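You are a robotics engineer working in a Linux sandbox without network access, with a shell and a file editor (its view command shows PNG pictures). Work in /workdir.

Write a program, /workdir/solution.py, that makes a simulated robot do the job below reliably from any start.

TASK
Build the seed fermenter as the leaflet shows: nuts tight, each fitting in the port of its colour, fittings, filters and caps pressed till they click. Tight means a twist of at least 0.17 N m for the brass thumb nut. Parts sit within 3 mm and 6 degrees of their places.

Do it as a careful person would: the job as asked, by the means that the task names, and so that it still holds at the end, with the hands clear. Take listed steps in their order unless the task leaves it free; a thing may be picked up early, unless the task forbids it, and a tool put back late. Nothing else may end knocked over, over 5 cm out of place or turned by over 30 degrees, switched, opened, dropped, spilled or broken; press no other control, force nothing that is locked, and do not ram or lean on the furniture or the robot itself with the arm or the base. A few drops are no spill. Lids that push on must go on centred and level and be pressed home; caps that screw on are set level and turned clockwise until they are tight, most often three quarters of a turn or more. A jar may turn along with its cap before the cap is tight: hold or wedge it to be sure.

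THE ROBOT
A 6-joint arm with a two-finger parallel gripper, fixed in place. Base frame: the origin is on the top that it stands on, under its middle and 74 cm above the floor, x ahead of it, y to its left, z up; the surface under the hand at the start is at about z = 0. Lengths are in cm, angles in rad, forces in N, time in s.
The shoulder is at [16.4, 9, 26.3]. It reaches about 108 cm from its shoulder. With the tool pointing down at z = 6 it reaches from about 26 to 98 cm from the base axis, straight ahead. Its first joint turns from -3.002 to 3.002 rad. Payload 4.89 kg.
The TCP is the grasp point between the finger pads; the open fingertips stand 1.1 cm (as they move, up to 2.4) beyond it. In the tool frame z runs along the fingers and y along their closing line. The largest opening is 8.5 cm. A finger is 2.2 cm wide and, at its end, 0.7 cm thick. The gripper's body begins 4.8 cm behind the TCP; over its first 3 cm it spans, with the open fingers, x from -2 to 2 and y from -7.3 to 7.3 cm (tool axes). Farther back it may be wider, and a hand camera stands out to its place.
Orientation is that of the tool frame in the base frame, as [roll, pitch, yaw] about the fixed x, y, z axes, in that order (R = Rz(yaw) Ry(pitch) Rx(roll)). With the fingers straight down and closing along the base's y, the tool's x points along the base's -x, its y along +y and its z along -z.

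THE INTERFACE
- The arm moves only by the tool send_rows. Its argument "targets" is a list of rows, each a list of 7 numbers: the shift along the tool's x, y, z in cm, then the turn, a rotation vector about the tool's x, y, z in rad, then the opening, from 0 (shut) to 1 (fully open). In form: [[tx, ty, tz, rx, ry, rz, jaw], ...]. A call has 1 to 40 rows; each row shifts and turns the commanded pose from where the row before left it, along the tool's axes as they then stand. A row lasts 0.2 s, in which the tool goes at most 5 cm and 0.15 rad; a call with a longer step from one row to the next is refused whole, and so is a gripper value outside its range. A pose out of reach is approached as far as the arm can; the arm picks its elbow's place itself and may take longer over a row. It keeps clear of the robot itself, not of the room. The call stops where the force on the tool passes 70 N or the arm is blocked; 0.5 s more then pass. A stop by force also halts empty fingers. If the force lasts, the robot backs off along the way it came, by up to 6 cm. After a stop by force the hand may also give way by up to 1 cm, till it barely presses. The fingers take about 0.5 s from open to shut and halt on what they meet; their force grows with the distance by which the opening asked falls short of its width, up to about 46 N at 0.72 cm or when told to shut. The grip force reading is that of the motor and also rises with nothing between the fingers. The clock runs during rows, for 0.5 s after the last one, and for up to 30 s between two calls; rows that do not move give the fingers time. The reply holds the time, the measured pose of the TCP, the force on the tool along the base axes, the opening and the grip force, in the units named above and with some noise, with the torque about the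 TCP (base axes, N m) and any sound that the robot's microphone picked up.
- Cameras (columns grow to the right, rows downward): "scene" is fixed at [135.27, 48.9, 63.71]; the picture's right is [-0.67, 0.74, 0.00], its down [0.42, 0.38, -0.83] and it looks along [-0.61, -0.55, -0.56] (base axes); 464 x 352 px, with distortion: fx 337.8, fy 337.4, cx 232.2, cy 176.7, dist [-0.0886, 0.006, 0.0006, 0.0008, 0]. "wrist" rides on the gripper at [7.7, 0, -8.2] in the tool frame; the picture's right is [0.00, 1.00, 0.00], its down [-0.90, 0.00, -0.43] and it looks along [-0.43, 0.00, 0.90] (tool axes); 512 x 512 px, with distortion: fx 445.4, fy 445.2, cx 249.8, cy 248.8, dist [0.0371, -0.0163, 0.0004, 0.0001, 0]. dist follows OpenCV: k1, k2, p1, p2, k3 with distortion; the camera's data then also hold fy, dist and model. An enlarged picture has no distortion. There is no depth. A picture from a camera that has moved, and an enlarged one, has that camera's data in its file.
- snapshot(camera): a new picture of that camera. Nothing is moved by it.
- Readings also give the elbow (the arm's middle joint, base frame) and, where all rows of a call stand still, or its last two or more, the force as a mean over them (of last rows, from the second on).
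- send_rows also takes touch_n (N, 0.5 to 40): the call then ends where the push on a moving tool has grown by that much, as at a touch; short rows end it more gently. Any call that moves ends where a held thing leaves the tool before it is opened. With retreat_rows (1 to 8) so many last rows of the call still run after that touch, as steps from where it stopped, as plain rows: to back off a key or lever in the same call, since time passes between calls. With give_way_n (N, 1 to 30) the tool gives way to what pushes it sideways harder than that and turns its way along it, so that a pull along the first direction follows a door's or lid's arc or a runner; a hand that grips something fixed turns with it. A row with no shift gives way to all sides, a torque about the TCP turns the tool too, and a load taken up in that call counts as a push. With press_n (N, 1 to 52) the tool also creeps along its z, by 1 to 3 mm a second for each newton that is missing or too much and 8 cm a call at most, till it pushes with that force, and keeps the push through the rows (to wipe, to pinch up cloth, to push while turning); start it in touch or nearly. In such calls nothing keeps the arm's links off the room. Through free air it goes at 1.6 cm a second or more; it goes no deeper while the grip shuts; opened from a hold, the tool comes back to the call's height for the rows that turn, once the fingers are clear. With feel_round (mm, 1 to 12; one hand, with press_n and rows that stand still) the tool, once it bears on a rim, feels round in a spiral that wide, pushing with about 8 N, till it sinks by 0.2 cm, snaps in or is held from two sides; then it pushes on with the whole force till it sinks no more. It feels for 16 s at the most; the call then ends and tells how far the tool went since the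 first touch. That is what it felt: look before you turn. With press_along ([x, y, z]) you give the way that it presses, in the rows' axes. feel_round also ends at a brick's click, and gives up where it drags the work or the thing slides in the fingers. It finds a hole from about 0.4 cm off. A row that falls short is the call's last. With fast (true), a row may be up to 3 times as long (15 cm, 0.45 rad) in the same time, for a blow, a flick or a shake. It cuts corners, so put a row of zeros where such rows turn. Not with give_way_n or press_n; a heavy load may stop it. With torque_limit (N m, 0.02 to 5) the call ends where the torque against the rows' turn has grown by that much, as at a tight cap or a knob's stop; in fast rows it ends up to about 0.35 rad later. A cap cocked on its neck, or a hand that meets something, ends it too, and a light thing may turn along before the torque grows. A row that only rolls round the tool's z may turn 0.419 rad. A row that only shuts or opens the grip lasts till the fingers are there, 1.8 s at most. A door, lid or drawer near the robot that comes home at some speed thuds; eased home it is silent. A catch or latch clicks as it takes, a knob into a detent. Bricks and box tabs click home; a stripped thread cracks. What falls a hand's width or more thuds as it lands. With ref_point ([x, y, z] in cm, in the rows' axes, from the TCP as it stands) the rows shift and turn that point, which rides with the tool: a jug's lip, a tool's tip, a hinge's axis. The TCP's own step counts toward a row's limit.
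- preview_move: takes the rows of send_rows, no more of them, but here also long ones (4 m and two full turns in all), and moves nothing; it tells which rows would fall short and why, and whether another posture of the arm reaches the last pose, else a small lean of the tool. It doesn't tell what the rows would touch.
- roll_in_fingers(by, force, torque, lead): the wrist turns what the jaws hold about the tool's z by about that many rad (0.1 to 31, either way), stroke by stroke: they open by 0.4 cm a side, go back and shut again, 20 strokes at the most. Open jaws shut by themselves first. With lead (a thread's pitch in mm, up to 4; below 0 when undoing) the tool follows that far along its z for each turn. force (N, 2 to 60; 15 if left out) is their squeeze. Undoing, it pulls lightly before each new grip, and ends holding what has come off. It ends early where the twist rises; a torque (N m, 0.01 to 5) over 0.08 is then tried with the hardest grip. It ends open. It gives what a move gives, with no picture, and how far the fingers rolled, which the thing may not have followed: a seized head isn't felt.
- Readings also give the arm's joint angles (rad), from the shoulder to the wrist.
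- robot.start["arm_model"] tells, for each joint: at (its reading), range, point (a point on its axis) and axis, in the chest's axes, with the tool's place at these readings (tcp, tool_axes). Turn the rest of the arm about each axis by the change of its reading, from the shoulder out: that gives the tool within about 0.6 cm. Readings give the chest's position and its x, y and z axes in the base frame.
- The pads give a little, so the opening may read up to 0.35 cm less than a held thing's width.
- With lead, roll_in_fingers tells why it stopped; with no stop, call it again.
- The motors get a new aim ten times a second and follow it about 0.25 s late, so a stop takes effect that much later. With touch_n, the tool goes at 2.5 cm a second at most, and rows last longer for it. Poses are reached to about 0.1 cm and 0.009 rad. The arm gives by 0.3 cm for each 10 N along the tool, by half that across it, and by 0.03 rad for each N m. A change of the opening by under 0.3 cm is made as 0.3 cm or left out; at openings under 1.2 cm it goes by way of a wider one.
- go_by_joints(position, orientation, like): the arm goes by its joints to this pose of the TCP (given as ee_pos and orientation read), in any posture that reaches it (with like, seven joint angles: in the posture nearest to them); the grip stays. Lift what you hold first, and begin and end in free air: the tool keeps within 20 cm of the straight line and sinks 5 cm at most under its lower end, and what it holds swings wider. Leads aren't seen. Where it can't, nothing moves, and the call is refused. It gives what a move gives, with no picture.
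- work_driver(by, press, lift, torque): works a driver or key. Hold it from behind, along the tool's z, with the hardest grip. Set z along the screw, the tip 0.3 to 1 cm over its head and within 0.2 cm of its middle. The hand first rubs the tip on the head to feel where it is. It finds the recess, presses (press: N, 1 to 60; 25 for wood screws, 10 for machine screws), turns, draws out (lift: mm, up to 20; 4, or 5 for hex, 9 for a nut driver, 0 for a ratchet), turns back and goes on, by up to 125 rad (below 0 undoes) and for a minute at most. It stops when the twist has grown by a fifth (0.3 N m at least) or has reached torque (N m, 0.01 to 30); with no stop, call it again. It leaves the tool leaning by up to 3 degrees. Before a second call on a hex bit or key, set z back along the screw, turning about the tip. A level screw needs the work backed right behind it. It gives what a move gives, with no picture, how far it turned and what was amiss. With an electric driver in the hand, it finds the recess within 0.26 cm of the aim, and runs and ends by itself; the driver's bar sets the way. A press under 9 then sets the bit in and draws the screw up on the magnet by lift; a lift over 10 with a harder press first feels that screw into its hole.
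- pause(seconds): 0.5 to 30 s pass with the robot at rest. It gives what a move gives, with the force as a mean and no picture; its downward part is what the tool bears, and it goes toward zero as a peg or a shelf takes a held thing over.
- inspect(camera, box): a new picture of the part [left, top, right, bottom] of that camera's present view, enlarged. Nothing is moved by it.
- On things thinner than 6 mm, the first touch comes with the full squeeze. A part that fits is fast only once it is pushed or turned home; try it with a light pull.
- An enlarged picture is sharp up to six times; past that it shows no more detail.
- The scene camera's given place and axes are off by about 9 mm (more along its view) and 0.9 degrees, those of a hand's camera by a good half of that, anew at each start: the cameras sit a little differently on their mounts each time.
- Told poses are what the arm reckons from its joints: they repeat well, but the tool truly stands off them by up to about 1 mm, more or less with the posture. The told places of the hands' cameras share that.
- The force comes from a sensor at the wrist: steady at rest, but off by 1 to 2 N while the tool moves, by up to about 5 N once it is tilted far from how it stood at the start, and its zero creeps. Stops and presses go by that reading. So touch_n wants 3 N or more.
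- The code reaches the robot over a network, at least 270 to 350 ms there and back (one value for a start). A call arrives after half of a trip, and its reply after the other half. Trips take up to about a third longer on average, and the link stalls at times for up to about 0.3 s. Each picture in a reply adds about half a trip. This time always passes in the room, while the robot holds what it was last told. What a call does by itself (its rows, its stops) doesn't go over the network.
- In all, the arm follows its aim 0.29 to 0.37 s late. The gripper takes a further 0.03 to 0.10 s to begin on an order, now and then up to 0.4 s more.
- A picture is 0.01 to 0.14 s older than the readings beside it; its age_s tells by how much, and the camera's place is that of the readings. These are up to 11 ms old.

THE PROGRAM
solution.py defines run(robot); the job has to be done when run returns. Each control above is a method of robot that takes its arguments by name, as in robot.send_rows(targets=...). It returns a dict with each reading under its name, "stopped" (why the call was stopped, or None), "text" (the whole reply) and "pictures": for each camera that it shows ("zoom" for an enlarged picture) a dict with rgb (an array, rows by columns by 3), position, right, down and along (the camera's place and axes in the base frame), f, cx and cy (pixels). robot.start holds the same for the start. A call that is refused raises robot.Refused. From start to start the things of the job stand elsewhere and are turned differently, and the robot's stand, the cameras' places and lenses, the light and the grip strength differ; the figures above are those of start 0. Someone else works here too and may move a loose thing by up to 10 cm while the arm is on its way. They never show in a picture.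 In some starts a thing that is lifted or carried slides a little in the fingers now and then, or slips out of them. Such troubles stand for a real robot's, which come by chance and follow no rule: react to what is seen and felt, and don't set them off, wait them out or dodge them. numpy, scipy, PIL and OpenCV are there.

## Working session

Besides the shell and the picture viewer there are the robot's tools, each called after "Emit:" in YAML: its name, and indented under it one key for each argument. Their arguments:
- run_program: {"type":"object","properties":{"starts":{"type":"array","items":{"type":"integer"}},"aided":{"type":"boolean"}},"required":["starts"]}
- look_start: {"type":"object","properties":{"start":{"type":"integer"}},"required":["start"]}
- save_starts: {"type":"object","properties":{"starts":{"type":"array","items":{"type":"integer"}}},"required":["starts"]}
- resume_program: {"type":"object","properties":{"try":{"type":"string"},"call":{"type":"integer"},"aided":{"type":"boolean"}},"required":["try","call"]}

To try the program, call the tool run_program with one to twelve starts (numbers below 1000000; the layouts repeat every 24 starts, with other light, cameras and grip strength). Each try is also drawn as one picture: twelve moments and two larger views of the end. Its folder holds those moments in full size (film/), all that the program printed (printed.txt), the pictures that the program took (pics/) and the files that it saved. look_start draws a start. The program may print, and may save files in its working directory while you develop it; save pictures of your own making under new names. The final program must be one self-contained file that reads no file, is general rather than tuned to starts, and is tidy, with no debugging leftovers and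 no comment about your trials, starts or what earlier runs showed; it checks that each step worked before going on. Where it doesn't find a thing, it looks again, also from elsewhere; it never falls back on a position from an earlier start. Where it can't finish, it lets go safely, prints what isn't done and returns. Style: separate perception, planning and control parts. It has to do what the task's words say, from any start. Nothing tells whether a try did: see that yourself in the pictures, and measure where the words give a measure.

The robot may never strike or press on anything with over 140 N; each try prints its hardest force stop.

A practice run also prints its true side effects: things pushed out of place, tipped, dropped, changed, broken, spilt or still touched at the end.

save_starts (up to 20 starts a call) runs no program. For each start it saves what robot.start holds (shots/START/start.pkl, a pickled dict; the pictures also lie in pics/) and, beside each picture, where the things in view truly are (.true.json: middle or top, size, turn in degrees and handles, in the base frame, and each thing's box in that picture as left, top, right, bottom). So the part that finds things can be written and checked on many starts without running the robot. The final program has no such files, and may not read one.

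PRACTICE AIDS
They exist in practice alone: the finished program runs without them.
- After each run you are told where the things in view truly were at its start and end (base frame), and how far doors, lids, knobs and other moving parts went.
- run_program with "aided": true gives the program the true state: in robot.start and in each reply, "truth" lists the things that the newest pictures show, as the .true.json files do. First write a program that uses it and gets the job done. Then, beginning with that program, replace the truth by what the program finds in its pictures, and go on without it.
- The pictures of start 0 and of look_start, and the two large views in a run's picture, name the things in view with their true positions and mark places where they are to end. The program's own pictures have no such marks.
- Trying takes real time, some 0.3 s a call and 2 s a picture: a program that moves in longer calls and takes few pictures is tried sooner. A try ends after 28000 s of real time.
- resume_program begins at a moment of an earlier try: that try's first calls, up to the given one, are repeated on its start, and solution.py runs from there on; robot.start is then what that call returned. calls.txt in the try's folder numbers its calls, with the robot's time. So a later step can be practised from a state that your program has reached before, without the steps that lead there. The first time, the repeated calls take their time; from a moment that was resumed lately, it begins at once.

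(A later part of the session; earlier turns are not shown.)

```bash
cd /workdir; cat src/p5_job.py
```

```text
# ------------------------------------------------------------------------------------------------
# Finding and following the things
# ------------------------------------------------------------------------------------------------

STATIONS = [((73, -1), 0.0, 0.3), ((99, 0), 0.0, 0.3), ((52, -1), 0.0, 0.25), ((48, -20), -1.57, 0.2),
            ((45, 8), -1.57, 0.1), ((80, 10), -1.57, 0.1), ((104, 8), 0.0, 0.4), ((104, -10), 0.0, 0.4),
            ((72, -12), -1.57, 0.3), ((32, 0), 3.14, 0.2), ((60, 6), 1.57, 0.2)]
CALIBRATION_VIEWS = [(PLATE, 24, 2.7, 0.1), (PLATE, 34, 1.5, 0.3), (PLATE, 24, 0.0, 0.5), (PLATE, 36, 0.0, 0.1),
                     (PLATE, 24, -1.5, 0.4), (PLATE, 32, -2.7, 0.1),
                     (VESSEL, 32, -2.1, 0.44), (VESSEL, 36, 0.0, 0.44), (VESSEL, 32, 2.1, 0.44)]


class Workshop:
    """Keeps track of where the things are, and takes the hand to them."""

    def __init__(self, robot):
        self.arm = Arm(robot)
        self.eye = Eye(robot.start['pictures']['wrist'], self.arm)
        self.things = [Thing(kind) for kind in (*ALL_PARTS, RACK)]
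        self.planner = Planner(Linkage(robot.start), self.things)
        self.load = None

    @property
    def base(self):
        """The part by which the fermenter is best seen."""
        return self.thing(PLATE if self.thing(PLATE).mounted else VESSEL)

    def thing(self, kind):
        return next(thing for thing in self.things if thing.kind is kind)

    def near(self, thing, reach=12):
        """The other things that may hide this one."""
        return [other for other in self.things if other is not thing and other.pose is not None
                and norm((other.pose - thing.pose)[:2, 3]) < reach + other.kind.radius]

    def travel(self, goal):
        """Goes to the pose by a clear way."""
        for _ in range(3):
            path = self.planner.route(self.arm.pose, goal, self.arm.opening, self.load)
            stopped = self.arm.follow(path)
            self.check_grip()
            if stopped:
                raise Trouble(f'the arm was stopped on its way: {stopped}')
            if norm((self.arm.pose - goal)[:3, 3]) < 0.5 and norm(turn_between(self.arm.pose, goal)) < 0.03:
                return
        raise Trouble('the arm does not get there')

    def face(self, point, distance, yaw, slant):
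        self.travel(self.planner.viewpoint(point, distance, yaw, slant, self.arm.opening, self.load))

    def look_at(self, thing, margin=0.8):
        kind = thing.kind
        size = kind.reach if thing.leans else np.hypot(kind.radius, (kind.top - max(kind.bottom, 0)) / 3)
        return self.eye.look(thing.middle, size + margin)

    def identify(self, kind, position):
        """Looks closely at the place. Returns a thing of this kind as it best fits there, and how well it does."""
        thing = Thing(kind, upright(position))
        view, others = self.look_at(thing, 1.0 + 0.25 * kind.radius), self.near(thing)
        span, spread = 0.6 + 0.25 * kind.radius, (3, 3, 0.3, 0.003, 0.003, 0.3 * bool(kind.period))
        fits = [self.eye.fit(kind.shape, upright(position, yaw), [view], spread, (span, span, 0, 0, 0, 0.2), others)
                for yaw in ((0, 0.35, 0.7) if kind is PLATE else (0,))]
        pose, quality = max(fits, key=lambda fit: fit[1])
        if kind.period:
            pose = self.eye.orient(kind, pose, view, others)
            pose, quality = self.eye.fit(kind.shape, pose, [view], spread, (0.3, 0.3, 0, 0, 0, 0.05), others)
        thing.pose = self.eye.stood_up(pose, view, position[2])
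        return thing, quality * min(self.eye.colour_share(view, pose, kind.patch, kind.colour, others) / 0.45, 1)

    def is_explained(self, view, point):
        """Whether the top of a thing that is already known lies on the line of sight through the point."""
        eye = self.eye.camera(view)[:3, 3]
        for thing in self.things:
            if thing.pose is not None and thing.kind is not RACK:
                face = apply(thing.pose, thing.kind.patch[2] * UP)
                if norm(eye + (point - eye) * (face - eye)[2] / (point - eye)[2] - face) < 0.85 * thing.kind.radius + 0.3:
                    return True
        return False

    def rack_slots(self):
        """The places where a fitting may hang: in line with the two probes, whose colours are unmistakable."""
        rack, first, second = (self.thing(kind).pose for kind in (RACK, ACIDITY_PROBE, OXYGEN_PROBE))
        if rack is not None:
            return [apply(rack, (step * RACK_PITCH, 0, RACK_TOP)) for step in range(-3, 4)]
        if first is None or second is None:
            return []
        along = unit((second - first)[:3, 3])
        return [first[:3, 3] + step * RACK_PITCH * along for step in sorted(range(-5, 7), key=lambda step: abs(step - 2))]

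    def note_rack(self):
        """Notes where the rack stands, from the fittings that hang in it."""
        hanging = np.array([thing.pose[:2, 3] for thing in self.things if thing.kind.rest])
        along = np.linalg.svd(hanging - hanging.mean(0))[2][0]
        self.thing(RACK).pose = upright((*hanging.mean(0), self.eye.bench), np.arctan2(along[1], along[0]))
        for thing in self.things:
            thing.slot = thing.pose if thing.kind.rest else None

    def stations(self, wanted):
        """Places to look at, with the yaw and slant of the view: the bench all over, and the rack once it turns up."""
        seen = 0
        for (x, y), yaw, slant in STATIONS:
            yield (x, y, 0.0), yaw, slant
            hanging = [thing.pose[:3, 3] for thing in wanted if thing.kind.rest and thing.pose is not None]
            if len(hanging) > seen and any(thing.kind.rest and thing.pose is None for thing in wanted):
                seen = len(hanging)
                yield np.mean(hanging, 0), -1.57, 0.2

    def survey(self, wanted):
        """Looks over the bench, from one place after another, till the wanted things are found."""
        feet = {thing: thing.pose[2, 3] if thing.mounted else self.eye.bench + thing.kind.rest for thing in wanted}
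        guesses = {thing: [] for thing in wanted}
        for thing in wanted:
            thing.pose = None
        for point, yaw, slant in self.stations(wanted):
            self.face(np.array(point), 46 - 0.6 * point[2], yaw, slant)
            view = self.eye.look()
            self.eye.note_bench(view)
            for thing in wanted:
                if thing.pose is None:
                    guesses[thing] += self.search_view(view, thing, feet[thing])
            if all(thing.pose is not None for thing in wanted):
                return
        for thing in wanted:
            if thing.pose is None and guesses[thing]:
                thing.pose = max(guesses[thing], key=lambda guess: guess[0])[1]
        if any(thing.pose is None for thing in wanted):
            raise Lost('not found: ' + ', '.join(thing.kind.name for thing in wanted if thing.pose is None))

    def search_view(self, view, thing, foot):
        """Gives the thing its pose if the view surely shows it. Returns the less sure finds as (quality, pose)."""
        kind, eye, guesses = thing.kind, self.eye, []
        places = [place for place in self.rack_slots()
                  if kind.rest and eye.colour_share(view, upright(place), kind.patch, kind.colour) > 0.15]
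        if not kind.rest or kind in (ACIDITY_PROBE, OXYGEN_PROBE) or self.thing(RACK).pose is not None:
            places += eye.spot(view, kind, foot)
        places = [place for place in places if eye.sees(view, place, kind.radius)
                  and not self.is_explained(view, place + kind.patch[2] * UP)]
        for place in places[:3]:
            found, quality = self.identify(kind, place)
            if quality > GOOD_FIT and not self.is_explained(view, apply(found.pose, kind.patch[2] * UP)):
                guesses.append((quality, found.pose))
                if quality > SURE_FIT or kind is VESSEL:
                    thing.pose = found.pose
                    break
        return guesses

    def landing(self, view, ray, kind):
        """Where the heart of a part that is seen along this ray would be, lying on the bench or on a known thing."""
        eye, above = self.eye.camera(view)[:3, 3], min(kind.radius, 1.2)
        balls = beads(eye, eye + ray * (self.eye.bench + above - eye[2]) / min(ray[2], -0.1), above, 150)
        for thing in self.things:
            if thing.pose is not None and thing.kind.radius > 3:
                balls = balls[:np.argmax(np.r_[thing.gaps(balls) < 0, True]) + 1]
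        return balls[-1, :3]

    def settled(self, kind, pose):
        """The pose, set straight if it is that of a part standing on the bench or hanging in the rack."""
        foot = self.eye.bench + kind.rest
        if Thing(kind, pose).leans or abs(pose[2, 3] - foot) > 0.5:
            return pose
        return upright((*pose[:2, 3], foot), yaw_of(pose))

    def examine(self, kind, pose, view):
        """Looks from two more sides at what the view shows in this pose. Returns its true pose, if it is of this kind."""
        eye, shape, others = self.eye, kind.whole or kind.shape, self.near(Thing(kind, pose))
        views, poses = [view], [pose]
        along = np.arctan2(pose[1, 2], pose[0, 2])

        def refit(pose, widths):
            lean = 0.1 if Thing(kind, pose).leans else 0.01
            return eye.fit(shape, pose, views, (1, 1, 1, lean, lean, 0.1), None, others, widths=widths)

        def worth(pose):
            return eye.evidence(shape, pose, views, others) * (1 if Thing(kind, pose).leans else 1.1)

        for yaw in (along + 0.3, along + np.pi - 0.3) if abs(pose[2, 2]) < 0.7 else (2.1, -2.1):
            heart = apply(poses[0], kind.heart)
            self.face(heart, 22 + kind.reach, yaw, 0.7)
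            views.insert(0, eye.look(heart, kind.reach + 1.5))
            poses = [eye.fit(shape, pose, views, (1, 1, 2, 0.03, 0.03, 0.1), (0, 0, 2.5 / len(views), 0, 0, 0), others,
                             eye.sight_axes(views[1], heart), heart, (0.15, 0.1, 0.06, 0.04))[0] for pose in poses[:4]]
            poses += eye.attitudes(kind, apply(max(poses, key=worth), kind.heart), views[0], others)[:4]
            poses.sort(key=lambda pose: -eye.evidence(shape, pose, views[:1], others))
        pose = max((refit(pose, (0.2, 0.1, 0.06, 0.04))[0] for pose in poses), key=worth)
        if kind is PLATE:
            pose = eye.orient(kind, pose, view, others)
        pose, quality = refit(pose, (0.06, 0.04, 0.03))
        return self.settled(kind, pose) if quality > GOOD_FIT + 0.05 else None

    def hunt(self, thing):
        """Looks over the bench, from the thing's last place outward, for a loose thing that may lie any way up."""
        eye, kind, tried = self.eye, thing.kind, []
        if thing.pose is not None:
            thing.pose, thing.last_seen = None, thing.middle[:2]
        known = [other for other in self.things if other.pose is not None]
        stations = sorted([(thing.last_seen, 0.0, 0.2)] + STATIONS, key=lambda station: norm(station[0] - thing.last_seen))
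        for place, yaw, slant in stations:
            self.face(np.r_[place, 0], 46, yaw, slant)
            view, finds = eye.look(), []
            eye.note_bench(view)
            points = [self.landing(view, ray, kind) for ray in eye.strays(view, kind, known)]
            points = [point for point in points if self.planner.is_on_bench(point) and eye.sees(view, point, kind.radius)
                      and sum(norm(point - other) < 1.5 for other in tried) < 2]
            for point in points[:2]:
                tried.append(point)
                close, others = eye.look(point, kind.reach + 1.5), self.near(Thing(kind, frame(point)))
                pose = eye.attitudes(kind, point, close, others)[0]
                worth = eye.evidence(kind.whole or kind.shape, pose, [close], others)
                finds.append((worth, pose, close))
                if worth > 30:
                    break
            for worth, pose, close in sorted(finds, key=lambda find: -find[0]):
                if worth > 8 and thing.pose is None:
                    thing.pose = self.examine(kind, pose, close)
            if thing.pose is not None:
                return
        raise Lost(f'the {kind.name} is not found')

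    def find_again(self, thing):
        """Looks for a thing that is not where it was; if it is mounted, all the fermenter has gone with it."""
        if not thing.mounted:
            return self.hunt(thing)
        poses, change = {rider: rider.pose for rider in self.things if rider.mounted}, np.eye(4)
        for rider in poses.keys() - {thing}:
            rider.pose = None
        try:
            self.survey([thing])
            change = levelled(thing.pose) @ inverse(levelled(poses[thing]))
        finally:
            for rider, pose in poses.items():
                rider.pose = change @ pose

    def calibrate(self):
        """Finds the two large parts, and from them how the camera sits on the hand and where the bench is."""
        plate, vessel = self.thing(PLATE), self.thing(VESSEL)
        self.survey([vessel, plate])
        views = {PLATE: [], VESSEL: []}
        for kind, distance, yaw, slant in CALIBRATION_VIEWS:
            self.face(self.thing(kind).middle, distance, yaw, slant)
            views[kind].append(self.look_at(self.thing(kind), 1.5))
        (plate.pose, vessel.pose), quality = self.eye.calibrate([(plate, views[PLATE]), (vessel, views[VESSEL])])
        if quality < GOOD_FIT:
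            raise Trouble('the camera could not be calibrated')
        self.eye.bench = (plate.pose[2, 3] + vessel.pose[2, 3]) / 2
        return self.read_ports(views[PLATE])

    def read_ports(self, views):
        """The port of each fitting, by the colours round the ports."""
        plate = self.thing(PLATE)
        shares = [[sum(self.eye.colour_share(view, plate.pose @ frame((x, y, 0)), (0.8, 1.17, PLATE_THICKNESS), kind.colour)
                       for view in views) for x, y in PORTS] for kind in PORT_FITTINGS]
        return {PORT_FITTINGS[row]: PORTS[column] for row, column in zip(*linear_sum_assignment(shares, maximize=True))}

    def remeasure(self, thing, views, span=0.0, height=0.1, lean=0.0):
        """Fits a thing anew: to the newest view alone, which must show it, and then to all."""
        kind, others = thing.kind, self.near(thing)
        lean = 0.03 if thing.leans else lean
        spread = (2, 2, height, lean, lean, 0.2 * bool(kind.period or thing.leans))
        pose, quality = self.eye.fit(thing.shape, thing.pose, views[-1:], spread,
                                     (span, span, 0, 0, 0, 0.1) if span else None, others)
        if quality < GOOD_FIT:
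            raise Missing(thing)
        if len(views) > 1:
            pose, _ = self.eye.fit(thing.shape, pose, views, spread, None, others)
        change = levelled(pose) @ inverse(levelled(thing.pose))
        for other in self.things:
            if thing.mounted and other.mounted:
                other.pose = change @ other.pose
        thing.pose = pose

    def gauge(self, thing, seat, view):
        """The pose on its seat, at any height, that best fits the part; None if the view does not show it there."""
        kind, others = thing.kind, self.near(thing)
        play = 0.03 + 0.01 * kind.radius ** 2
        spread = (play, play, 0.5, 0.02, 0.02, 0.2 * bool(kind.period))
        start = self.eye.orient(kind, seat.pose, view, others) if 0 < kind.period < 6 else seat.pose
        fits = [self.eye.fit(kind.shape, start @ frame(height * UP), [view], spread, (0, 0, 0.15, 0, 0, 0.05), others)
                for height in np.arange(0, min(seat.entry, 1.3), 0.25)]
        fits = [(pose, quality) for pose, quality in fits if seat.height(pose) > -0.2 and quality > GOOD_FIT]
        return max(fits, key=lambda fit: fit[1])[0] if fits else None

    def sits_down(self, thing, seat, allowance):
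        """Whether a part that was put on its seat stands within the allowance of it; looks from other sides if in doubt."""
        found = None
        for yaw in (None, 0.0, 2.1, -2.1):
            thing.pose = seat.pose @ frame(min(allowance, 0.6) * UP)
            if yaw is not None:
                self.face(thing.middle, 22, yaw, 0.45)
            pose = self.gauge(thing, seat, self.look_at(thing, 1.0))
            if pose is not None:
                found = thing.pose = pose
                if seat.height(pose) + thing.kind.radius * norm(lean_of(pose)) < allowance:
                    return True
        if found is None:
            raise Missing(thing)
        thing.pose = found
        return False

    def is_on_seat(self, thing, seat):
        """Whether a thing that left the fingers close over its seat has landed on it."""
        let_go_at = thing.pose
        if let_go_at is None or norm((let_go_at - seat.pose)[:2, 3]) > 1.5:
            return False
        try:
            thing.mounted = self.sits_down(thing, seat, max(min(seat.entry, 1.5) - 0.2, 0.3))
        except Missing:
            thing.pose = let_go_at
        return thing.mounted

    def check_grip(self):
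        """Raises Missing if the fingers have lost their load."""
        if self.load and self.arm.opening < self.load[0].kind.width - 0.6:
            (thing, held), self.load = self.load, None
            thing.pose = self.arm.pose @ held
            raise Missing(thing)

    def measure_load(self):
        """Fits the held thing, which may have slid or turned in the fingers. Tells whether the picture shows it."""
        self.check_grip()
        thing, held = self.load
        kind, shape = thing.kind, thing.kind.whole or thing.kind.shape
        thing.pose = self.arm.pose @ held
        view = self.eye.look(apply(thing.pose, (kind.bottom + kind.top) / 2 * UP),
                             np.hypot(kind.radius, (kind.top - kind.bottom) / 3) + 0.6)
        start, axes, pivot = view.tool @ held, view.tool[:3, :3], apply(view.tool, (0, 0, 1.5))
        spin = bool(kind.period) or held[2, 2] > -0.95
        pose, quality = self.eye.fit(shape, start, [view], (0.1, 0.03, 0.1, 0.003, 0.03, 0.02 * spin), None, (), axes, pivot)
        if quality < SURE_FIT:
            spins = np.arange(-4, 5) * 0.3 / kind.radius if kind.period else [0]
            starts = [moved(start, spin=pitch * axes[:, 1], pivot=pivot) @ upright((0, 0, 0), angle)
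                      for pitch, angle in product((0, -0.3, 0.3), spins)]
            fits = [self.eye.fit(shape, other, [view], (1, 0.05, 1, 0.005, 0.3, 0.1 * spin), (0.8, 0, 0.8, 0, 0.17, 0),
                                 (), axes, pivot) for other in starts]
            pose, quality = max([(pose, quality + 0.04)] + fits, key=lambda fit: fit[1])
        if quality > GOOD_FIT:
            thing.pose, self.load = pose, (thing, inverse(view.tool) @ pose)
        return quality > GOOD_FIT
```

```bash
cd /workdir; cat src/p6_build.py
```

```text
# ------------------------------------------------------------------------------------------------
# The job
# ------------------------------------------------------------------------------------------------

NUT_TORQUE = 0.25
SEATED = 0.3
ATTEMPTS = 6


class Builder:
    """Puts the parts in their places, in the leaflet's order."""

    def __init__(self, robot):
        self.shop = Workshop(robot)
        self.arm, self.eye, self.planner = self.shop.arm, self.shop.eye, self.shop.planner
        self.rest_pose = self.arm.pose
        self.ports = self.spare = None
        self.astray = []

    def steps(self):
        """The leaflet, as (what is done, the part, its seat)."""
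        thing = self.shop.thing
        vessel, plate = thing(VESSEL), thing(PLATE)

        def on(holder, height, entry, x=0.0, y=0.0):
            return Seat(holder, frame((x, y, height)), entry)

        nuts = [(nut, on(vessel, NUT_SEAT, STUD_TOP - NUT_SEAT, *stud))
                for nut, stud in zip([other for other in self.shop.things if other.kind is NUT], STUDS)]
        return [
            *[(self.thread_on, thing(kind), on(vessel, COLLAR + height, SPINDLE_TOP - COLLAR - height))
              for kind, height in ((TURBINE, 0), (SLEEVE, 2.4), (IMPELLER, 4.4))],
            (self.click_in, thing(SPINDLE_CAP), on(vessel, COLLAR + 6.8, 0.8)),
            (self.lay_on, thing(SEAL), on(vessel, RIM - 0.6, 0.6)),
            (self.lay_on, plate, on(vessel, POST_TOP, STUD_TOP - POST_TOP)),
            *[(self.set_nut, *nut) for nut in nuts],
            *[(self.run_down, *nut) for nut in nuts],
            *[(self.tighten, *nut) for nut in 2 * nuts[::-1]],
            *[(self.click_in, thing(kind), on(plate, PLATE_THICKNESS, -kind.bottom, *self.ports[kind]))
              for kind in PORT_FITTINGS],
            (self.click_in, thing(CONDENSER), on(plate, BOSS_TOP, 1.2)),
            *[(self.click_in, thing(kind), on(thing(holder), holder.top - 0.9, 0.9))
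              for kind, holder in ((SAMPLE_CAP, SAMPLE_PIPE), (INLET_FILTER, SPARGER), (EXHAUST_FILTER, CONDENSER))]]

    # Taking a part to its seat

    def choose_grasp(self, part, seat):
        """The tool's pose in the part's frame that suits both ends best. Turns the seat to match.

        A part that cannot be taken as it lies is first stood up.
        """
        lowest = 0.0 if seat.entry < 3 or part.kind.rest else max(seat.entry - 3.8, 0)
        for _ in range(5):
            choice = self.planner.grasp(part, seat.pose, (lowest, lowest + 1.5, seat.entry + HOVER), self.arm.roll)
            if choice:
                seat.local = seat.local @ upright((0, 0, 0), choice[1])
                return choice[0]
            self.stand_up(part)
        raise Trouble(f'the {part.kind.name} does not stay upright')

    def stand_up(self, part):
        """Turns a fallen part upright, or part of the way: a fitting into its slot, any other on a free place."""
        choice = None if part.kind.wall else self.planner.upturn(part, self.eye.bench)
        if choice is None:
            raise Missing(part, 'cannot be reached')
        self.pick(part, choice[0])
        self.spare = choice[1]
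        self.set_down()
        if part.leans or not part.kind.rest:
            self.astray.append(part)
            self.recover()

    def pick(self, part, grasp):
        shop, arm, kind = self.shop, self.arm, part.kind
        arm.grip(kind.width + 2 * PLAY)
        over = part.highest - pad_corners(part.pose @ grasp, kind.width)[:, 2].min() + 0.6
        shop.travel(moved(part.pose @ grasp, APPROACH * UP))
        views = [shop.look_at(part, 1.2)]
        shop.remeasure(part, views, 1.0)
        arm.settle(moved(part.pose @ grasp, min(over, APPROACH - 1) * UP))
        if arm.follow([part.pose @ grasp], 0.4, touch_n=6):
            raise Missing(part)
        views.append(shop.look_at(part, 0.5))
        shop.remeasure(part, views, 0.3, 0.3)
        arm.grip(0)
        if abs(arm.opening - kind.width + 0.15) > 0.4:
            raise Missing(part)
        shop.load, self.spare = (part, inverse(views[-1].tool) @ part.pose), part.pose
        arm.shift(max(2.5, 1.5 - kind.bottom * (not part.leans)) * UP, 1.0)
        shop.measure_load()

    def set_down(self):
        """Sets the load down at its spare place, in the rack or where it can lie."""
        shop, (part, held) = self.shop, self.shop.load
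        if part.kind.rest and not Thing(part.kind, self.spare).leans:
            slot = Seat(Thing(RACK, self.spare), np.eye(4), -part.kind.bottom)
            shop.travel(self.tool_over(slot, slot.entry + HOVER))
            self.line_up(slot)
            self.insert(slot, 0.3)
        else:
            shop.travel(moved(self.spare @ inverse(held), HOVER * UP))
            shop.measure_load()
            self.arm.settle(moved(self.spare @ inverse(shop.load[1]), UP))
        self.arm.follow([moved(self.spare @ inverse(shop.load[1]), -0.4 * UP)], 0.2, touch_n=4)
        self.let_go()
        part.pose = shop.settled(part.kind, part.pose)

    def tool_over(self, seat, height):
        """The tool's pose that holds the load this high over the seat."""
        return seat.pose @ frame(height * UP) @ inverse(self.shop.load[1])

    def load_height(self, seat):
        self.shop.check_grip()
        return seat.height(self.arm.pose @ self.shop.load[1])

    def line_up(self, seat):
        """Brings the load just over the seat, till a picture shows the two in line."""
        part = self.shop.load[0]
        for _ in range(3):
            self.arm.settle(self.tool_over(seat, seat.entry + 0.6))
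            if not self.shop.measure_load():
                raise Trouble(f'the {part.kind.name} is not seen in the hand')
            error = inverse(seat.pose) @ part.pose
            if norm(apply(error, part.kind.bottom * UP)[:2]) < 0.07 and norm(lean_of(error)) < 0.012:
                break

    def fetch(self, part, seat):
        """Picks the part up and lines it up over its seat. The plate would hide the vessel, which is seen first."""
        shop = self.shop
        if part.kind is PLATE:
            shop.face(shop.base.middle, 30, 0.0, 0.3)
            shop.remeasure(shop.base, [shop.look_at(shop.base)], 1.0)
        self.pick(part, self.choose_grasp(part, seat))
        shop.travel(self.tool_over(seat, seat.entry + HOVER))
        shop.measure_load()
        if part.kind is not PLATE:
            mouth = apply(seat.pose, (seat.entry + part.kind.bottom - 1) * UP)
            is_bare = not any(thing.mounted and thing.kind.rest for thing in shop.things)
            lean = 0.02 * (shop.base.kind is PLATE and is_bare)
            shop.remeasure(shop.base, [self.eye.look(mouth, 3), self.eye.look()], 1.0, 0.1, lean)
        self.line_up(seat)

    def lower(self, seat, height, touch=6):
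        """Lowers the load to this height over the seat, or till it touches. Returns the height that it got to."""
        now = self.load_height(seat)
        is_over = now > seat.entry + 0.3
        goal = self.tool_over(seat, height) if is_over else moved(self.arm.pose, (height - now) * seat.pose[:3, 2])
        self.arm.follow([goal], 0.2 if now - height < 3.2 else 0.4, touch_n=touch)
        return self.load_height(seat)

    def insert(self, seat, height, most=12):
        """Lowers the load to this height over the seat.

        Where it catches, the hand yields, then feels for the hole, and then pushes, with this force at most.
        """
        arm, caught_at, tries = self.arm, np.inf, 0
        arm.clicked = False
        for _ in range(7):
            now = self.load_height(seat)
            if now > height + 0.2 and not arm.clicked:
                now = self.lower(seat, height)
            if now < height + 0.2 or arm.clicked:
                return
            caught_at, tries = now, 0 if now < caught_at - 0.3 else tries + 1
            if tries > 3:
                break
            if tries % 2:
                arm.feel_in()
            else:
                arm.press(most if tries else 12, min(now - height - 0.15, 0.3))
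        arm.shift((seat.entry + 1 - self.load_height(seat)) * UP, 1.0)
        raise Trouble(f'the {self.shop.load[0].kind.name} does not go into its place')

    def let_go(self):
        part, held = self.shop.load
        self.shop.load, part.pose = None, self.arm.pose @ held
        self.arm.grip(part.kind.width + 0.8)
        self.arm.shift(APPROACH * UP, 1.5)

    def check_seated(self, part, seat, allowance=SEATED):
        part.mounted = False
        part.mounted = self.shop.sits_down(part, seat, allowance)
        if not part.mounted:
            raise Trouble(f'the {part.kind.name} does not sit down')

    # The kinds of step

    def thread_on(self, part, seat):
        """Takes a part down the spindle as far as the hand goes into the vessel, and lets it slide home."""
        if not part.mounted:
            self.fetch(part, seat)
            self.insert(seat, seat.entry - 0.8)
            stack = [self.shop.thing(kind) for kind in (TURBINE, SLEEVE, IMPELLER)]
            heights = np.arange(self.load_height(seat) - 0.2, 0, -0.2)
            clear = [self.planner.room_over(self.tool_over(seat, height), [0], part.kind.width + 0.8, stack) > 0.3
                     for height in heights] + [False]
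            if clear[0]:
                self.lower(seat, heights[np.argmin(clear) - 1], 8)
            self.let_go()
        self.check_seated(part, seat)

    def lay_on(self, part, seat):
        if not part.mounted:
            self.fetch(part, seat)
            if seat.entry > 1:
                self.insert(seat, seat.entry - 0.8)
            self.lower(seat, -0.2, 5)
            self.let_go()
        self.check_seated(part, seat)

    def click_in(self, part, seat):
        """Presses a part home: in the grip as far as that holds, and then from above."""
        arm = self.arm
        if not part.mounted:
            self.fetch(part, seat)
            if seat.entry > 3:
                self.insert(seat, seat.entry - 0.8)
            self.insert(seat, 0.25, 26)
            arm.press(26)
            self.let_go()
            self.check_seated(part, seat, SEATED if arm.clicked else 2 * SEATED)
        if not arm.clicked:
            self.press_from_above(part)
            self.check_seated(part, seat)
        if not arm.clicked:
            raise Trouble(f'the {part.kind.name} does not click')

    def press_from_above(self, part):
        arm = self.arm
        arm.grip(0)
        pose = self.planner.stance(apply(part.pose, (part.kind.top + fingertip(0)) * UP), 0, [part], arm.roll)
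        self.shop.travel(moved(pose, 1.5 * UP))
        arm.settle(moved(pose, 0.4 * UP))
        arm.follow([moved(pose, -0.4 * UP)], 0.15, touch_n=4)
        arm.press(52)
        arm.shift(2 * UP)
        arm.grip(part.kind.width + 0.8)

    def set_nut(self, nut, seat):
        if not nut.mounted:
            self.fetch(nut, seat)
            self.insert(seat, 0.55)
            self.let_go()
        self.check_seated(nut, seat, 0.8)

    def spin(self, nut, seat, strokes):
        """Turns the nut by so many long strokes with a light grip, or till it resists."""
        arm, shop = self.arm, self.shop
        if not nut.mounted:
            self.set_nut(nut, seat)
        arm.grip(NUT.width + 0.9)
        shop.travel(self.planner.stance(nut.middle + APPROACH * UP, arm.opening, [nut], -WRIST_SWING))
        shop.remeasure(shop.base, [self.eye.look()], 0.5, 0.1, 0.02)
        arm.twist(-WRIST_SWING - arm.roll)
        place = apply(seat.pose, seat.height(nut.pose) * UP + holding(NUT, 0, 0, 0)[:3, 3])
        pose = frame(place, heading(yaw_of(arm.pose @ frame(axes=DOWNWARD))))
        arm.settle(moved(pose, 1.6 * UP))
        if arm.follow([pose], 0.4, touch_n=6):
            raise Trouble('the fingers do not get round a nut')
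        for _ in range(strokes):
            arm.grip(NUT.width - 0.2)
            resisted = arm.twist(2 * WRIST_SWING, THREAD_PITCH, torque_limit=0.08)
            arm.grip(NUT.width + 0.9)
            if resisted:
                return
            arm.twist(-WRIST_SWING - arm.roll)

    def run_down(self, nut, seat):
        """Brings a nut down to just over the plate, which one nut alone would tip."""
        for _ in range(2):
            self.spin(nut, seat, round((seat.height(nut.pose) - 0.12) / THREAD_PITCH))
            self.arm.shift(APPROACH * UP)
            self.check_seated(nut, seat, 0.8)
            if seat.height(nut.pose) < SEATED:
                break

    def tighten(self, nut, seat):
        self.spin(nut, seat, 6)
        is_tight = any(self.arm.tighten(NUT_TORQUE) for _ in range(3))
        self.arm.shift(APPROACH * UP)
        self.check_seated(nut, seat, 0.8)
        if not is_tight or seat.height(nut.pose) > SEATED:
            raise Trouble('a nut does not get tight')

    # Going through the job

    def free_hand(self):
        """Lifts the hand clear, and puts what it holds back where it was taken from."""
        shop, arm = self.shop, self.arm
        shop.check_grip()
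        if shop.load:
            arm.shift(max(3, 1.5 - shop.load[0].kind.bottom) * UP, 1.0)
            self.set_down()
        else:
            arm.grip(min(max(arm.opening, 1.5) + 0.8, FULL_OPENING))
            arm.shift(APPROACH * UP, 1.5)

    def recover(self, part=None, seat=None):
        """Frees the hand, and looks again for whatever has gone astray: first on its seat, if it was let go there."""
        self.free_hand()
        while self.astray:
            self.arm.grip(FULL_OPENING)
            if not (self.astray[0] is part and self.shop.is_on_seat(part, seat)):
                self.shop.find_again(self.astray[0])
            self.astray.pop(0)

    def attempt(self, action, *arguments):
        for number in range(1, ATTEMPTS + 1):
            try:
                if number > 1:
                    self.recover(*arguments)
                return action(*arguments)
            except Trouble as trouble:
                if isinstance(trouble, Lost) or number == ATTEMPTS:
                    raise
                if isinstance(trouble, Missing) and trouble.thing not in self.astray:
                    self.astray.append(trouble.thing)

    def prepare(self):
        """Calibrates the camera, reads the colours of the ports and finds all the parts."""
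        self.arm.grip(FULL_OPENING)
        if self.ports is None:
            self.ports = self.shop.calibrate()
            self.shop.thing(VESSEL).mounted = True
        self.shop.survey([thing for thing in self.shop.things if thing.pose is None and thing.kind is not RACK])
        self.shop.note_rack()

    def build(self):
        steps = None
        try:
            self.attempt(self.prepare)
            steps = self.steps()
            while steps:
                self.attempt(*steps[0])
                steps.pop(0)
            print('The fermenter is built.')
        except Trouble as trouble:
            left = ', '.join(dict.fromkeys(part.kind.name for _, part, _ in steps)) if steps else 'all parts'
            print(f'Stopped, as {trouble}. Not done: {left}.')
        try:
            self.free_hand()
            self.shop.travel(moved(self.rest_pose, 5 * UP))
        except Trouble as trouble:
            print(f'The hand could not be taken clear: {trouble}.')


def run(robot):
    Builder(robot).build()
```

```bash
cd /workdir; cat src/devtail.py dev2.py x4.py lg.sh build.sh t8.py; ls runs | tail -30
```

```text
# ================= DEV ONLY =================
import pickle, time, json, os, glob, traceback
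np.set_printoptions(suppress=True, linewidth=200, precision=3)
LOG = open('log.txt', 'a')
DEV = dict(calls=0, views=[], fits=[], t0=time.time(), job=None)
CFG = json.load(open('/workdir/cfg.json'))
def log(*a): print(f"[{DEV['calls']}|{time.time() - DEV['t0']:.0f}]", *a, file=LOG, flush=True)
def p6(T): return np.r_[T[:3, 3], np.degrees(lean_of(T)[:2]), np.degrees(yaw_of(T))]
def d6(a, b): return np.r_[(b - a)[:3, 3], np.degrees(turn_between(a, b))]
def shape_name(s): return next((k.name for k in ALL_PARTS if s in (k.shape, k.whole)), '?')
class Spy:
    def __init__(s, robot): s.robot, s.start, s.Refused = robot, robot.start, robot.Refused
    def __getattr__(s, name):
        def call(**kw):
            r = getattr(s.robot, name)(**kw); DEV['calls'] += 1
            if r.get('truth'): DEV['truth'] = r['truth']; DEV.setdefault('all', {}).update({(t['name'], round(t['centre'][0] / 3), round(t['centre'][1] / 3)): t for t in r['truth'] if 'centre' in t})
            if name in ('inspect', 'snapshot') and 'heard' in r['text']: log('    heard in picture', r['text'].partition('heard')[2][:40])
            if name not in ('inspect', 'snapshot'):
                opts = {k: v for k, v in kw.items() if k not in ('targets', 'press_along')}
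                rows = np.array(kw.get('targets', [[0] * 7]))
                extra = [l for l in r['text'].split('\n') if l.split(':')[0] not in ('t', 'ee_pos', 'orientation', 'force', 'ft_torque', 'opening', 'grip_force', 'joint angles', 'elbow', 'chest position', 'chest axes', 'mean force', "joints allow a turn about the tool's z of") and l.strip()]
                if opts or extra or r['stopped'] or CFG.get('all') or abs(r['force'][2]) > 5:
                    log('   ', name, len(rows), rows[:, :3].sum(0), opts, '-> z %.2f' % r['ee_pos'][2], 'F', r.get('mean force', r['force']), 'T', r['ft_torque'], 'o', r['opening'], 'g', r['grip_force'], (r['stopped'] or '')[:70], [e for e in extra if not e.startswith('stopped')] or '')
            return r
        return call
def patch(cls, name):
    old = getattr(cls, name)
    def deco(f):
        setattr(cls, name, lambda *a, **k: f(old, *a, **k))
    return deco
@patch(Eye, 'look')
def _(old, s, *a, **k):
    v = old(s, *a, **k); v.n = DEV['calls']
    pickle.dump(dict(rgb=v.rgb, opening=v.opening, focal=v.focal, centre=v.centre, size=v.size, tool=v.tool, n=v.n, mount=s.mount, bench_colour=s.bench_colour, bench=s.bench), open('views.pkl', 'ab'))
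    return v
@patch(Eye, 'fit')
def _(old, s, shape, pose, views, spread, spans=None, others=(), *a, **k):
    P, q = old(s, shape, pose, views, spread, spans, others, *a, **k)
    if not DEV.get('mute'): pickle.dump(dict(name=shape_name(shape), whole=any(k.whole is shape for k in ALL_PARTS), start=pose, pose=P, q=q, views=[v.n for v in views], others=[(o.kind.name, o.pose) for o in others], mount=s.mount), open('fits.pkl', 'ab'))
    DEV.setdefault('qs', []).append(q)
    if not DEV.get('quiet') and not DEV.get('mute'): log('    fit', shape_name(shape), [v.n for v in views], 'q %.2f' % q, 'd', d6(pose, P), 'at', p6(P))
    return P, q
@patch(Workshop, 'identify')
def _(old, s, kind, position, *a):
    DEV['quiet'] = True; t, q = old(s, kind, position, *a); DEV['quiet'] = False
    d = [norm(np.array(x['centre'][:2]) - t.pose[:2, 3]) for x in DEV.get('all', {}).values() if kind.name in x['name']]
    log('  identify', kind.name, position[:2], '->', t.pose[:2, 3], 'q %.2f' % q, 'off %.1f' % min(d) if d else ''); return t, q
@patch(Eye, 'calibrate')
def _(old, s, *a):
    DEV['quiet'] = True; poses, q = old(s, *a); DEV['quiet'] = False
    log('  calibrate', d6(np.eye(4), inverse(MOUNT) @ s.mount), [p6(p) for p in poses], 'q %.2f' % q); return poses, q
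@patch(Builder, 'choose_grasp')
def _(old, s, thing, *a):
    t = time.time(); r = old(s, thing, *a); T = thing.pose @ r
    log('  grasp', thing.kind.name, 'yaw %.0f tilt %.0f' % (np.degrees(np.arctan2(-T[0, 1], T[1, 1])), np.degrees(np.arccos(min(1, -T[2, 2])))), '%.1fs' % (time.time() - t)); return r
@patch(Workshop, 'gauge')
def _(old, s, thing, seat, view):
    DEV['quiet'] = True; DEV['qs'] = []; r = old(s, thing, seat, view); DEV['quiet'] = False
    tr = [(t['centre'], t.get('foot_top_z'), t.get('tilt')) for t in DEV.get('truth', []) if thing.kind.name.split()[-1] in t['name'] and 'centre' in t and norm(np.array(t['centre'][:2]) - thing.pose[:2, 3]) < 1.5]
    log('  gauge', thing.kind.name, 'None' if r is None else '%.2f lean %.1f' % (seat.height(r), np.degrees(norm(lean_of(r)))), 'q', np.array(DEV['qs']).round(2), tr or ''); return r
def truth_of(kind):
    words = kind.name.split()
    return [(t['name'], t['centre'], t.get('tilt')) for t in DEV.get('truth', []) if 'centre' in t and all(w in t['name'] for w in words[-1:]) and (len(words) < 2 or words[-1] not in ('cap', 'filter', 'probe') or words[0] in t['name'])]
def tell(kind, pose): return 'None' if pose is None else '%s lean %.0f low %.2f' % (Thing(kind, pose).middle.round(1), np.degrees(norm(lean_of(pose))), Thing(kind, pose).lowest)
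@patch(Eye, 'attitudes')
def _(old, s, kind, point, view, others):
    DEV['mute'] = True; t = time.time(); r = old(s, kind, point, view, others); DEV['mute'] = False
    log('  attitudes', view.n, point.round(1), tell(kind, r[0]), 'ev %.0f' % s.evidence(kind.whole or kind.shape, r[0], [view], others), '%.0fs' % (time.time() - t)); return r
@patch(Workshop, 'examine')
def _(old, s, kind, *a):
    DEV['quiet'] = True; DEV['qs'] = []; r = old(s, kind, *a); DEV['quiet'] = False
    log('  EXAMINE', kind.name, tell(kind, r), 'q %.2f' % DEV['qs'][-1], truth_of(kind)); return r
@patch(Planner, 'upturn')
def _(old, s, thing, *a):
    r = old(s, thing, *a); tl = lambda T: round(np.degrees(np.arccos(min(1, -T[2, 2]))) * np.sign(T[2, 0] + 1e-9))
    log('  UPTURN', thing.kind.name, r and (tl(thing.pose @ r[0]), tl(r[1] @ r[0]), tell(thing.kind, r[1]))); return r
@patch(Workshop, 'measure_load')
def _(old, s):
    DEV['quiet'] = True; DEV['qs'] = []; before = s.load
    try: r = old(s)
    finally: DEV['quiet'] = False
    log('    in hand', before[0].kind.name, 'q %.2f>%.2f' % (DEV['qs'][0], max(DEV['qs'])), 'd', d6(before[1], s.load[1]).round(2)); return r
@patch(Builder, 'lower')
def _(old, s, seat, height, *a):
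    r = old(s, seat, height, *a); log('  lower to %.2f got %.2f' % (height, r)); return r
@patch(Trouble, '__init__')
def _(old, s, *a): old(s, *a); log('!! TROUBLE', *a)
class Halt(BaseException): pass
def checkpoint(job, tag):
    sh = job.shop
    st = dict(things=[{k: v for k, v in vars(t).items() if k != 'kind'} for t in sh.things], eye={k: v for k, v in vars(job.eye).items() if k not in ('robot', 'arm')},
              arm={k: v for k, v in vars(job.arm).items() if k not in ('robot', 'reply')}, ports={k.name: v for k, v in job.ports.items()},
              load=sh.load and (sh.things.index(sh.load[0]), sh.load[1]), start=DEV['start'], tag=tag, step=DEV.get('step', 0))
    pickle.dump(st, open('ck%04d.pkl' % DEV['calls'], 'wb')); log('== CHECKPOINT', tag, 'real %.0fs' % (time.time() - DEV['t0']), 't', job.arm.reply['t'])
@patch(Builder, 'attempt')
def _(old, s, action, *a):
    if not a: return None if DEV.get('state') else old(s, action)
    DEV['step'] = DEV.get('step', -1) + 1
    if DEV['step'] < DEV.get('state', {}).get('step', 0) or DEV['step'] in CFG.get('skip', []): return
    checkpoint(s, '%d %s %s' % (DEV['step'], action.__name__, a[0].kind.name))
    if CFG.get('stop') == DEV['step']: raise Halt()
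    return old(s, action, *a)
@patch(Builder, '__init__')
def _(old, s, robot):
    st = DEV.get('state')
    if st: now, robot.start = robot.start, st['start']
    old(s, robot); DEV['job'] = s
    if st:
        for t, d in zip(s.shop.things, st['things']): vars(t).update(d)
        vars(s.eye).update(st['eye']); s.arm.reply = now; vars(s.arm).update(st['arm'])
        s.ports = {k: st['ports'][k.name] for k in PORT_FITTINGS}
        s.shop.load = st['load'] and (s.shop.things[st['load'][0]], st['load'][1])
_run = run
def run(robot):
    robot = Spy(robot); DEV['start'] = robot.start
    for f in glob.glob('/workdir/shots/*/start.pkl'):
        n = f.split('/')[-2]
        if n in CFG and np.allclose(pickle.load(open(f, 'rb'))['pictures']['scene']['position'], robot.start['pictures']['scene']['position']): CFG.update(CFG[n])
    if robot.start['t'] > 0:
        run_no, call = CFG['resume']
        DEV['state'] = pickle.load(open('/workdir/runs/' + run_no + '/ck%04d.pkl' % call, 'rb')); DEV['start'] = DEV['state']['start']; DEV['calls'] = call
    try:
        if CFG.get('script'):
            job = Builder(robot); exec(open('/workdir/' + CFG['script']).read(), {**globals(), 'job': job, 'robot': robot})
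        else: _run(robot)
    except Halt: log('halted')
    except Exception: log(''.join(l for l in traceback.format_exc().splitlines(True) if '^^' not in l and 'old' not in l)[-900:]); print('EXC')
    log('TRUTH', [(t['name'], t.get('centre')) for t in DEV.get('truth', [])])
    log('END real %.0fs' % (time.time() - DEV['t0']))
import pickle,glob,time,os,sys,json
import numpy as np,cv2
np.set_printoptions(suppress=True,linewidth=200,precision=3)
for f in sorted(glob.glob('/workdir/src/p[0-9]*.py')): exec(compile(open(f).read(),f,'exec'))
def last(k=1): return sorted(glob.glob('/workdir/runs/*'))[-k]
def rundir(run=None): return last() if run is None else glob.glob('/workdir/runs/%03d_*'%run)[0] if isinstance(run,int) else '/workdir/runs/%03d_start%d'%run if isinstance(run,tuple) else run
def load(run=None): return pickle.load(open(rundir(run)+'/shots.pkl','rb'))
def show(ims,cols=4,size=400,out='/workdir/v/a.png',labels=None):
    rows=(len(ims)+cols-1)//cols
    M=np.zeros((rows*size,cols*size,3),np.uint8)
    for k,i in enumerate(ims):
        if isinstance(i,dict): i=i['rgb']
        if hasattr(i,'rgb'): i=i.rgb
        s=size/max(i.shape[:2]); i=cv2.resize(np.ascontiguousarray(i),None,fx=s,fy=s,interpolation=cv2.INTER_AREA if s<1 else cv2.INTER_CUBIC)[:size,:size].copy()
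        if labels: cv2.putText(i,str(labels[k]),(3,14),0,0.45,(255,255,0),1)
        M[k//cols*size:k//cols*size+i.shape[0],k%cols*size:k%cols*size+i.shape[1]]=i
    cv2.imwrite(out,M[...,::-1])
def overlay(eye,shape,pose,view,others=()):
    s=Sight(view,shape,lambda x:np.linalg.inv(eye.camera(view))@pose,eye.veil(view,others))
    im=cv2.resize(view.rgb,None,fx=2,fy=2,interpolation=cv2.INTER_CUBIC)
    if s.linearise(np.zeros(1)):
        o,w=s.offsets(0.02)
        for u,o,w,sc in zip(s.at,o,w,s.scale):
            cv2.circle(im,tuple(np.round((u*2+0.5)*8).astype(int)),20,(0,255,0) if w>0.3 and abs(o)<max(1.3/sc,0.02) else (255,0,255),-1,cv2.LINE_AA,3)
    return im
def _all(path):
    out=[]
    with open(path,'rb') as f:
        while True:
            try: out.append(pickle.load(f))
            except EOFError: return out
def views(run=None):
    V={}
    for d in _all(rundir(run)+'/views.pkl'):
        v=View.__new__(View); vars(v).update(d); v.tensors={}; V[v.n]=v
    return V
def fits(run=None): return _all(rundir(run)+'/fits.pkl')
KIND={k.name:k for k in (*ALL_PARTS,RACK)}
def eye_for(v):
    e=Eye.__new__(Eye); e.mount=v.mount; e.bench=v.bench; e.bench_colour=v.bench_colour; return e
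def show_fits(run,ns,cols=4,size=480):
    V=views(run); ims=[];L=[]
    for n in ns:
        F=[f for f in fits(run) if n in f['views'] and f['name'] in KIND]; v=V[n]
        if not F: ims.append(v.rgb); L.append(str(n)); continue
        f=F[-1] if len(F)<4 else max(F,key=lambda f:f['q']); e=eye_for(v); e.mount=f['mount']
        ims.append(overlay(e,KIND[f['name']].whole if f.get('whole') else KIND[f['name']].shape,f['pose'],v,[Thing(KIND[k],p) for k,p in f['others']])); L.append('%d %s %.2f'%(n,f['name'],f['q']))
    show(ims,cols,size,labels=L)
def job_at(run,call):
    st=pickle.load(open(rundir(run)+'/ck%04d.pkl'%call,'rb'))
    class R: start=st['start']
    s=Builder(R)
    for t, d in zip(s.shop.things, st['things']): vars(t).update(d)
    vars(s.eye).update(st['eye']); vars(s.arm).update(st['arm'])
    s.ports = {k: st['ports'][k.name] for k in PORT_FITTINGS}
    s.shop.load = st['load'] and (s.shop.things[st['load'][0]], st['load'][1])
    return s
# drop parts on their way, one after the other, and recover each
shop, arm, eye, P = job.shop, job.arm, job.eye, job.planner
rng = np.random.default_rng(CFG.get('seed', 0))
job.attempt(job.prepare)
steps = job.steps()
def drop(part, seat, shop=shop, arm=arm, job=job, P=P, rng=rng, state={}):
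    if part not in state:
        job.pick(part, job.choose_grasp(part, seat))
        path = P.route(arm.pose, job.tool_over(seat, seat.entry + HOVER), arm.opening, shop.load)
        far = [i for i, p in enumerate(path) if norm((p - shop.thing(VESSEL).pose)[:2, 3]) > 13 and p[2, 3] > 10] or [1]
        k = min(far[int(len(far) * rng.uniform(0.2, 1))], len(path) - 1)
        def send(rows, **o):
            rows = list(rows)[:40]
            return arm.note(arm.call('send_rows', targets=[[*map(float, r), 0.0 if i < len(rows) - 2 else 1.0] for i, r in enumerate(rows)]))
        arm.send = send; arm.follow(path[:k + 1]); del arm.send; arm.jaw = 1.0
        state[part] = 1; part.pose = arm.pose @ shop.load[1]; shop.load = None
        log('DROPPED', part.kind.name, part.pose[:3, 3]); arm.call('pause', seconds=2)
        raise Missing(part)
    job.choose_grasp(part, seat)
    log('RECOVERED', part.kind.name, tell(part.kind, part.pose))
for name in CFG['drop']:
    part = shop.thing(next(k for k in ALL_PARTS if k.name == name))
    seat = next(s for _, p, s in steps if p is part)
    try: job.attempt(drop, part, seat)
    except Trouble as t:
        log('FAILED', name, t)
        try: job.free_hand()
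        except Trouble: shop.load = None
        job.astray.clear()
        arm.grip(FULL_OPENING)
#!/bin/bash
# lg.sh run[_start] [grep pattern] : compact log
cd /workdir; r=${1%%_*}; s=${1#*_}; [ "$s" = "$1" ] && s='*'
for d in runs/$(printf %03d $r)_start$s; do echo "## $d"
grep -E "${2:-.}" $d/log.txt | sed -E 's/ +/ /g; s/\[ /[/g; s/ \]/]/g' | cut -c1-${W:-230}; done
#!/bin/bash
# build.sh [final] | build.sh '{"stop":"sleeve","resume":[10,120],"script":"x.py"}'
cd /workdir
if [ "$1" = final ]; then cat src/p[0-9]*.py > solution.py; else cat src/p[0-9]*.py src/devtail.py > solution.py; echo "${1:-{\}}" > cfg.json; fi
python3 -m py_compile solution.py && rm -rf __pycache__
from dev2 import *
for s in (10,0,1,2,3,4,5,7,8,9,11):
    V=views((27,s)); v=V[3]; e=eye_for(v); e.note_bench(v)
    tr=next(t for t in json.load(open(glob.glob(f'shots/{s}/**/*scene*.true.json',recursive=True)[0])) if 'vessel' in t['name']) if 0 else None
    F=[f for f in fits((27,s)) if f['name']=='vessel']; P=F[min(1,len(F)-1)]['pose']
    pts=apply(inverse(e.camera(v))@P,[(*polar(6.7,a),2.75) for a in np.arange(0,6.28,0.2)]); px=sample(v.rgb,v.pixels(pts)[None])[0]/e.bench_colour
    print(s,e.bench_colour,'share %.2f'%e.colour_share(v,P,VESSEL.patch,'white'),np.percentile(px.max(1),[10,50,90]).round(2),[p[:2].round(1) for p in e.spot(v,VESSEL,0)],['%.2f'%f['q'] for f in F[:2]])
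023_start2
023_start3
023_start4
023_start5
024_start0
024_start1
024_start2
024_start4
024_start5
024_start6
024_start7
024_start8
025_start0
026_start0
026_start1
026_start2
026_start3
026_start5
026_start6
027_start0
027_start1
027_start10
027_start11
027_start2
027_start3
027_start4
027_start5
027_start7
027_start8
027_start9
```

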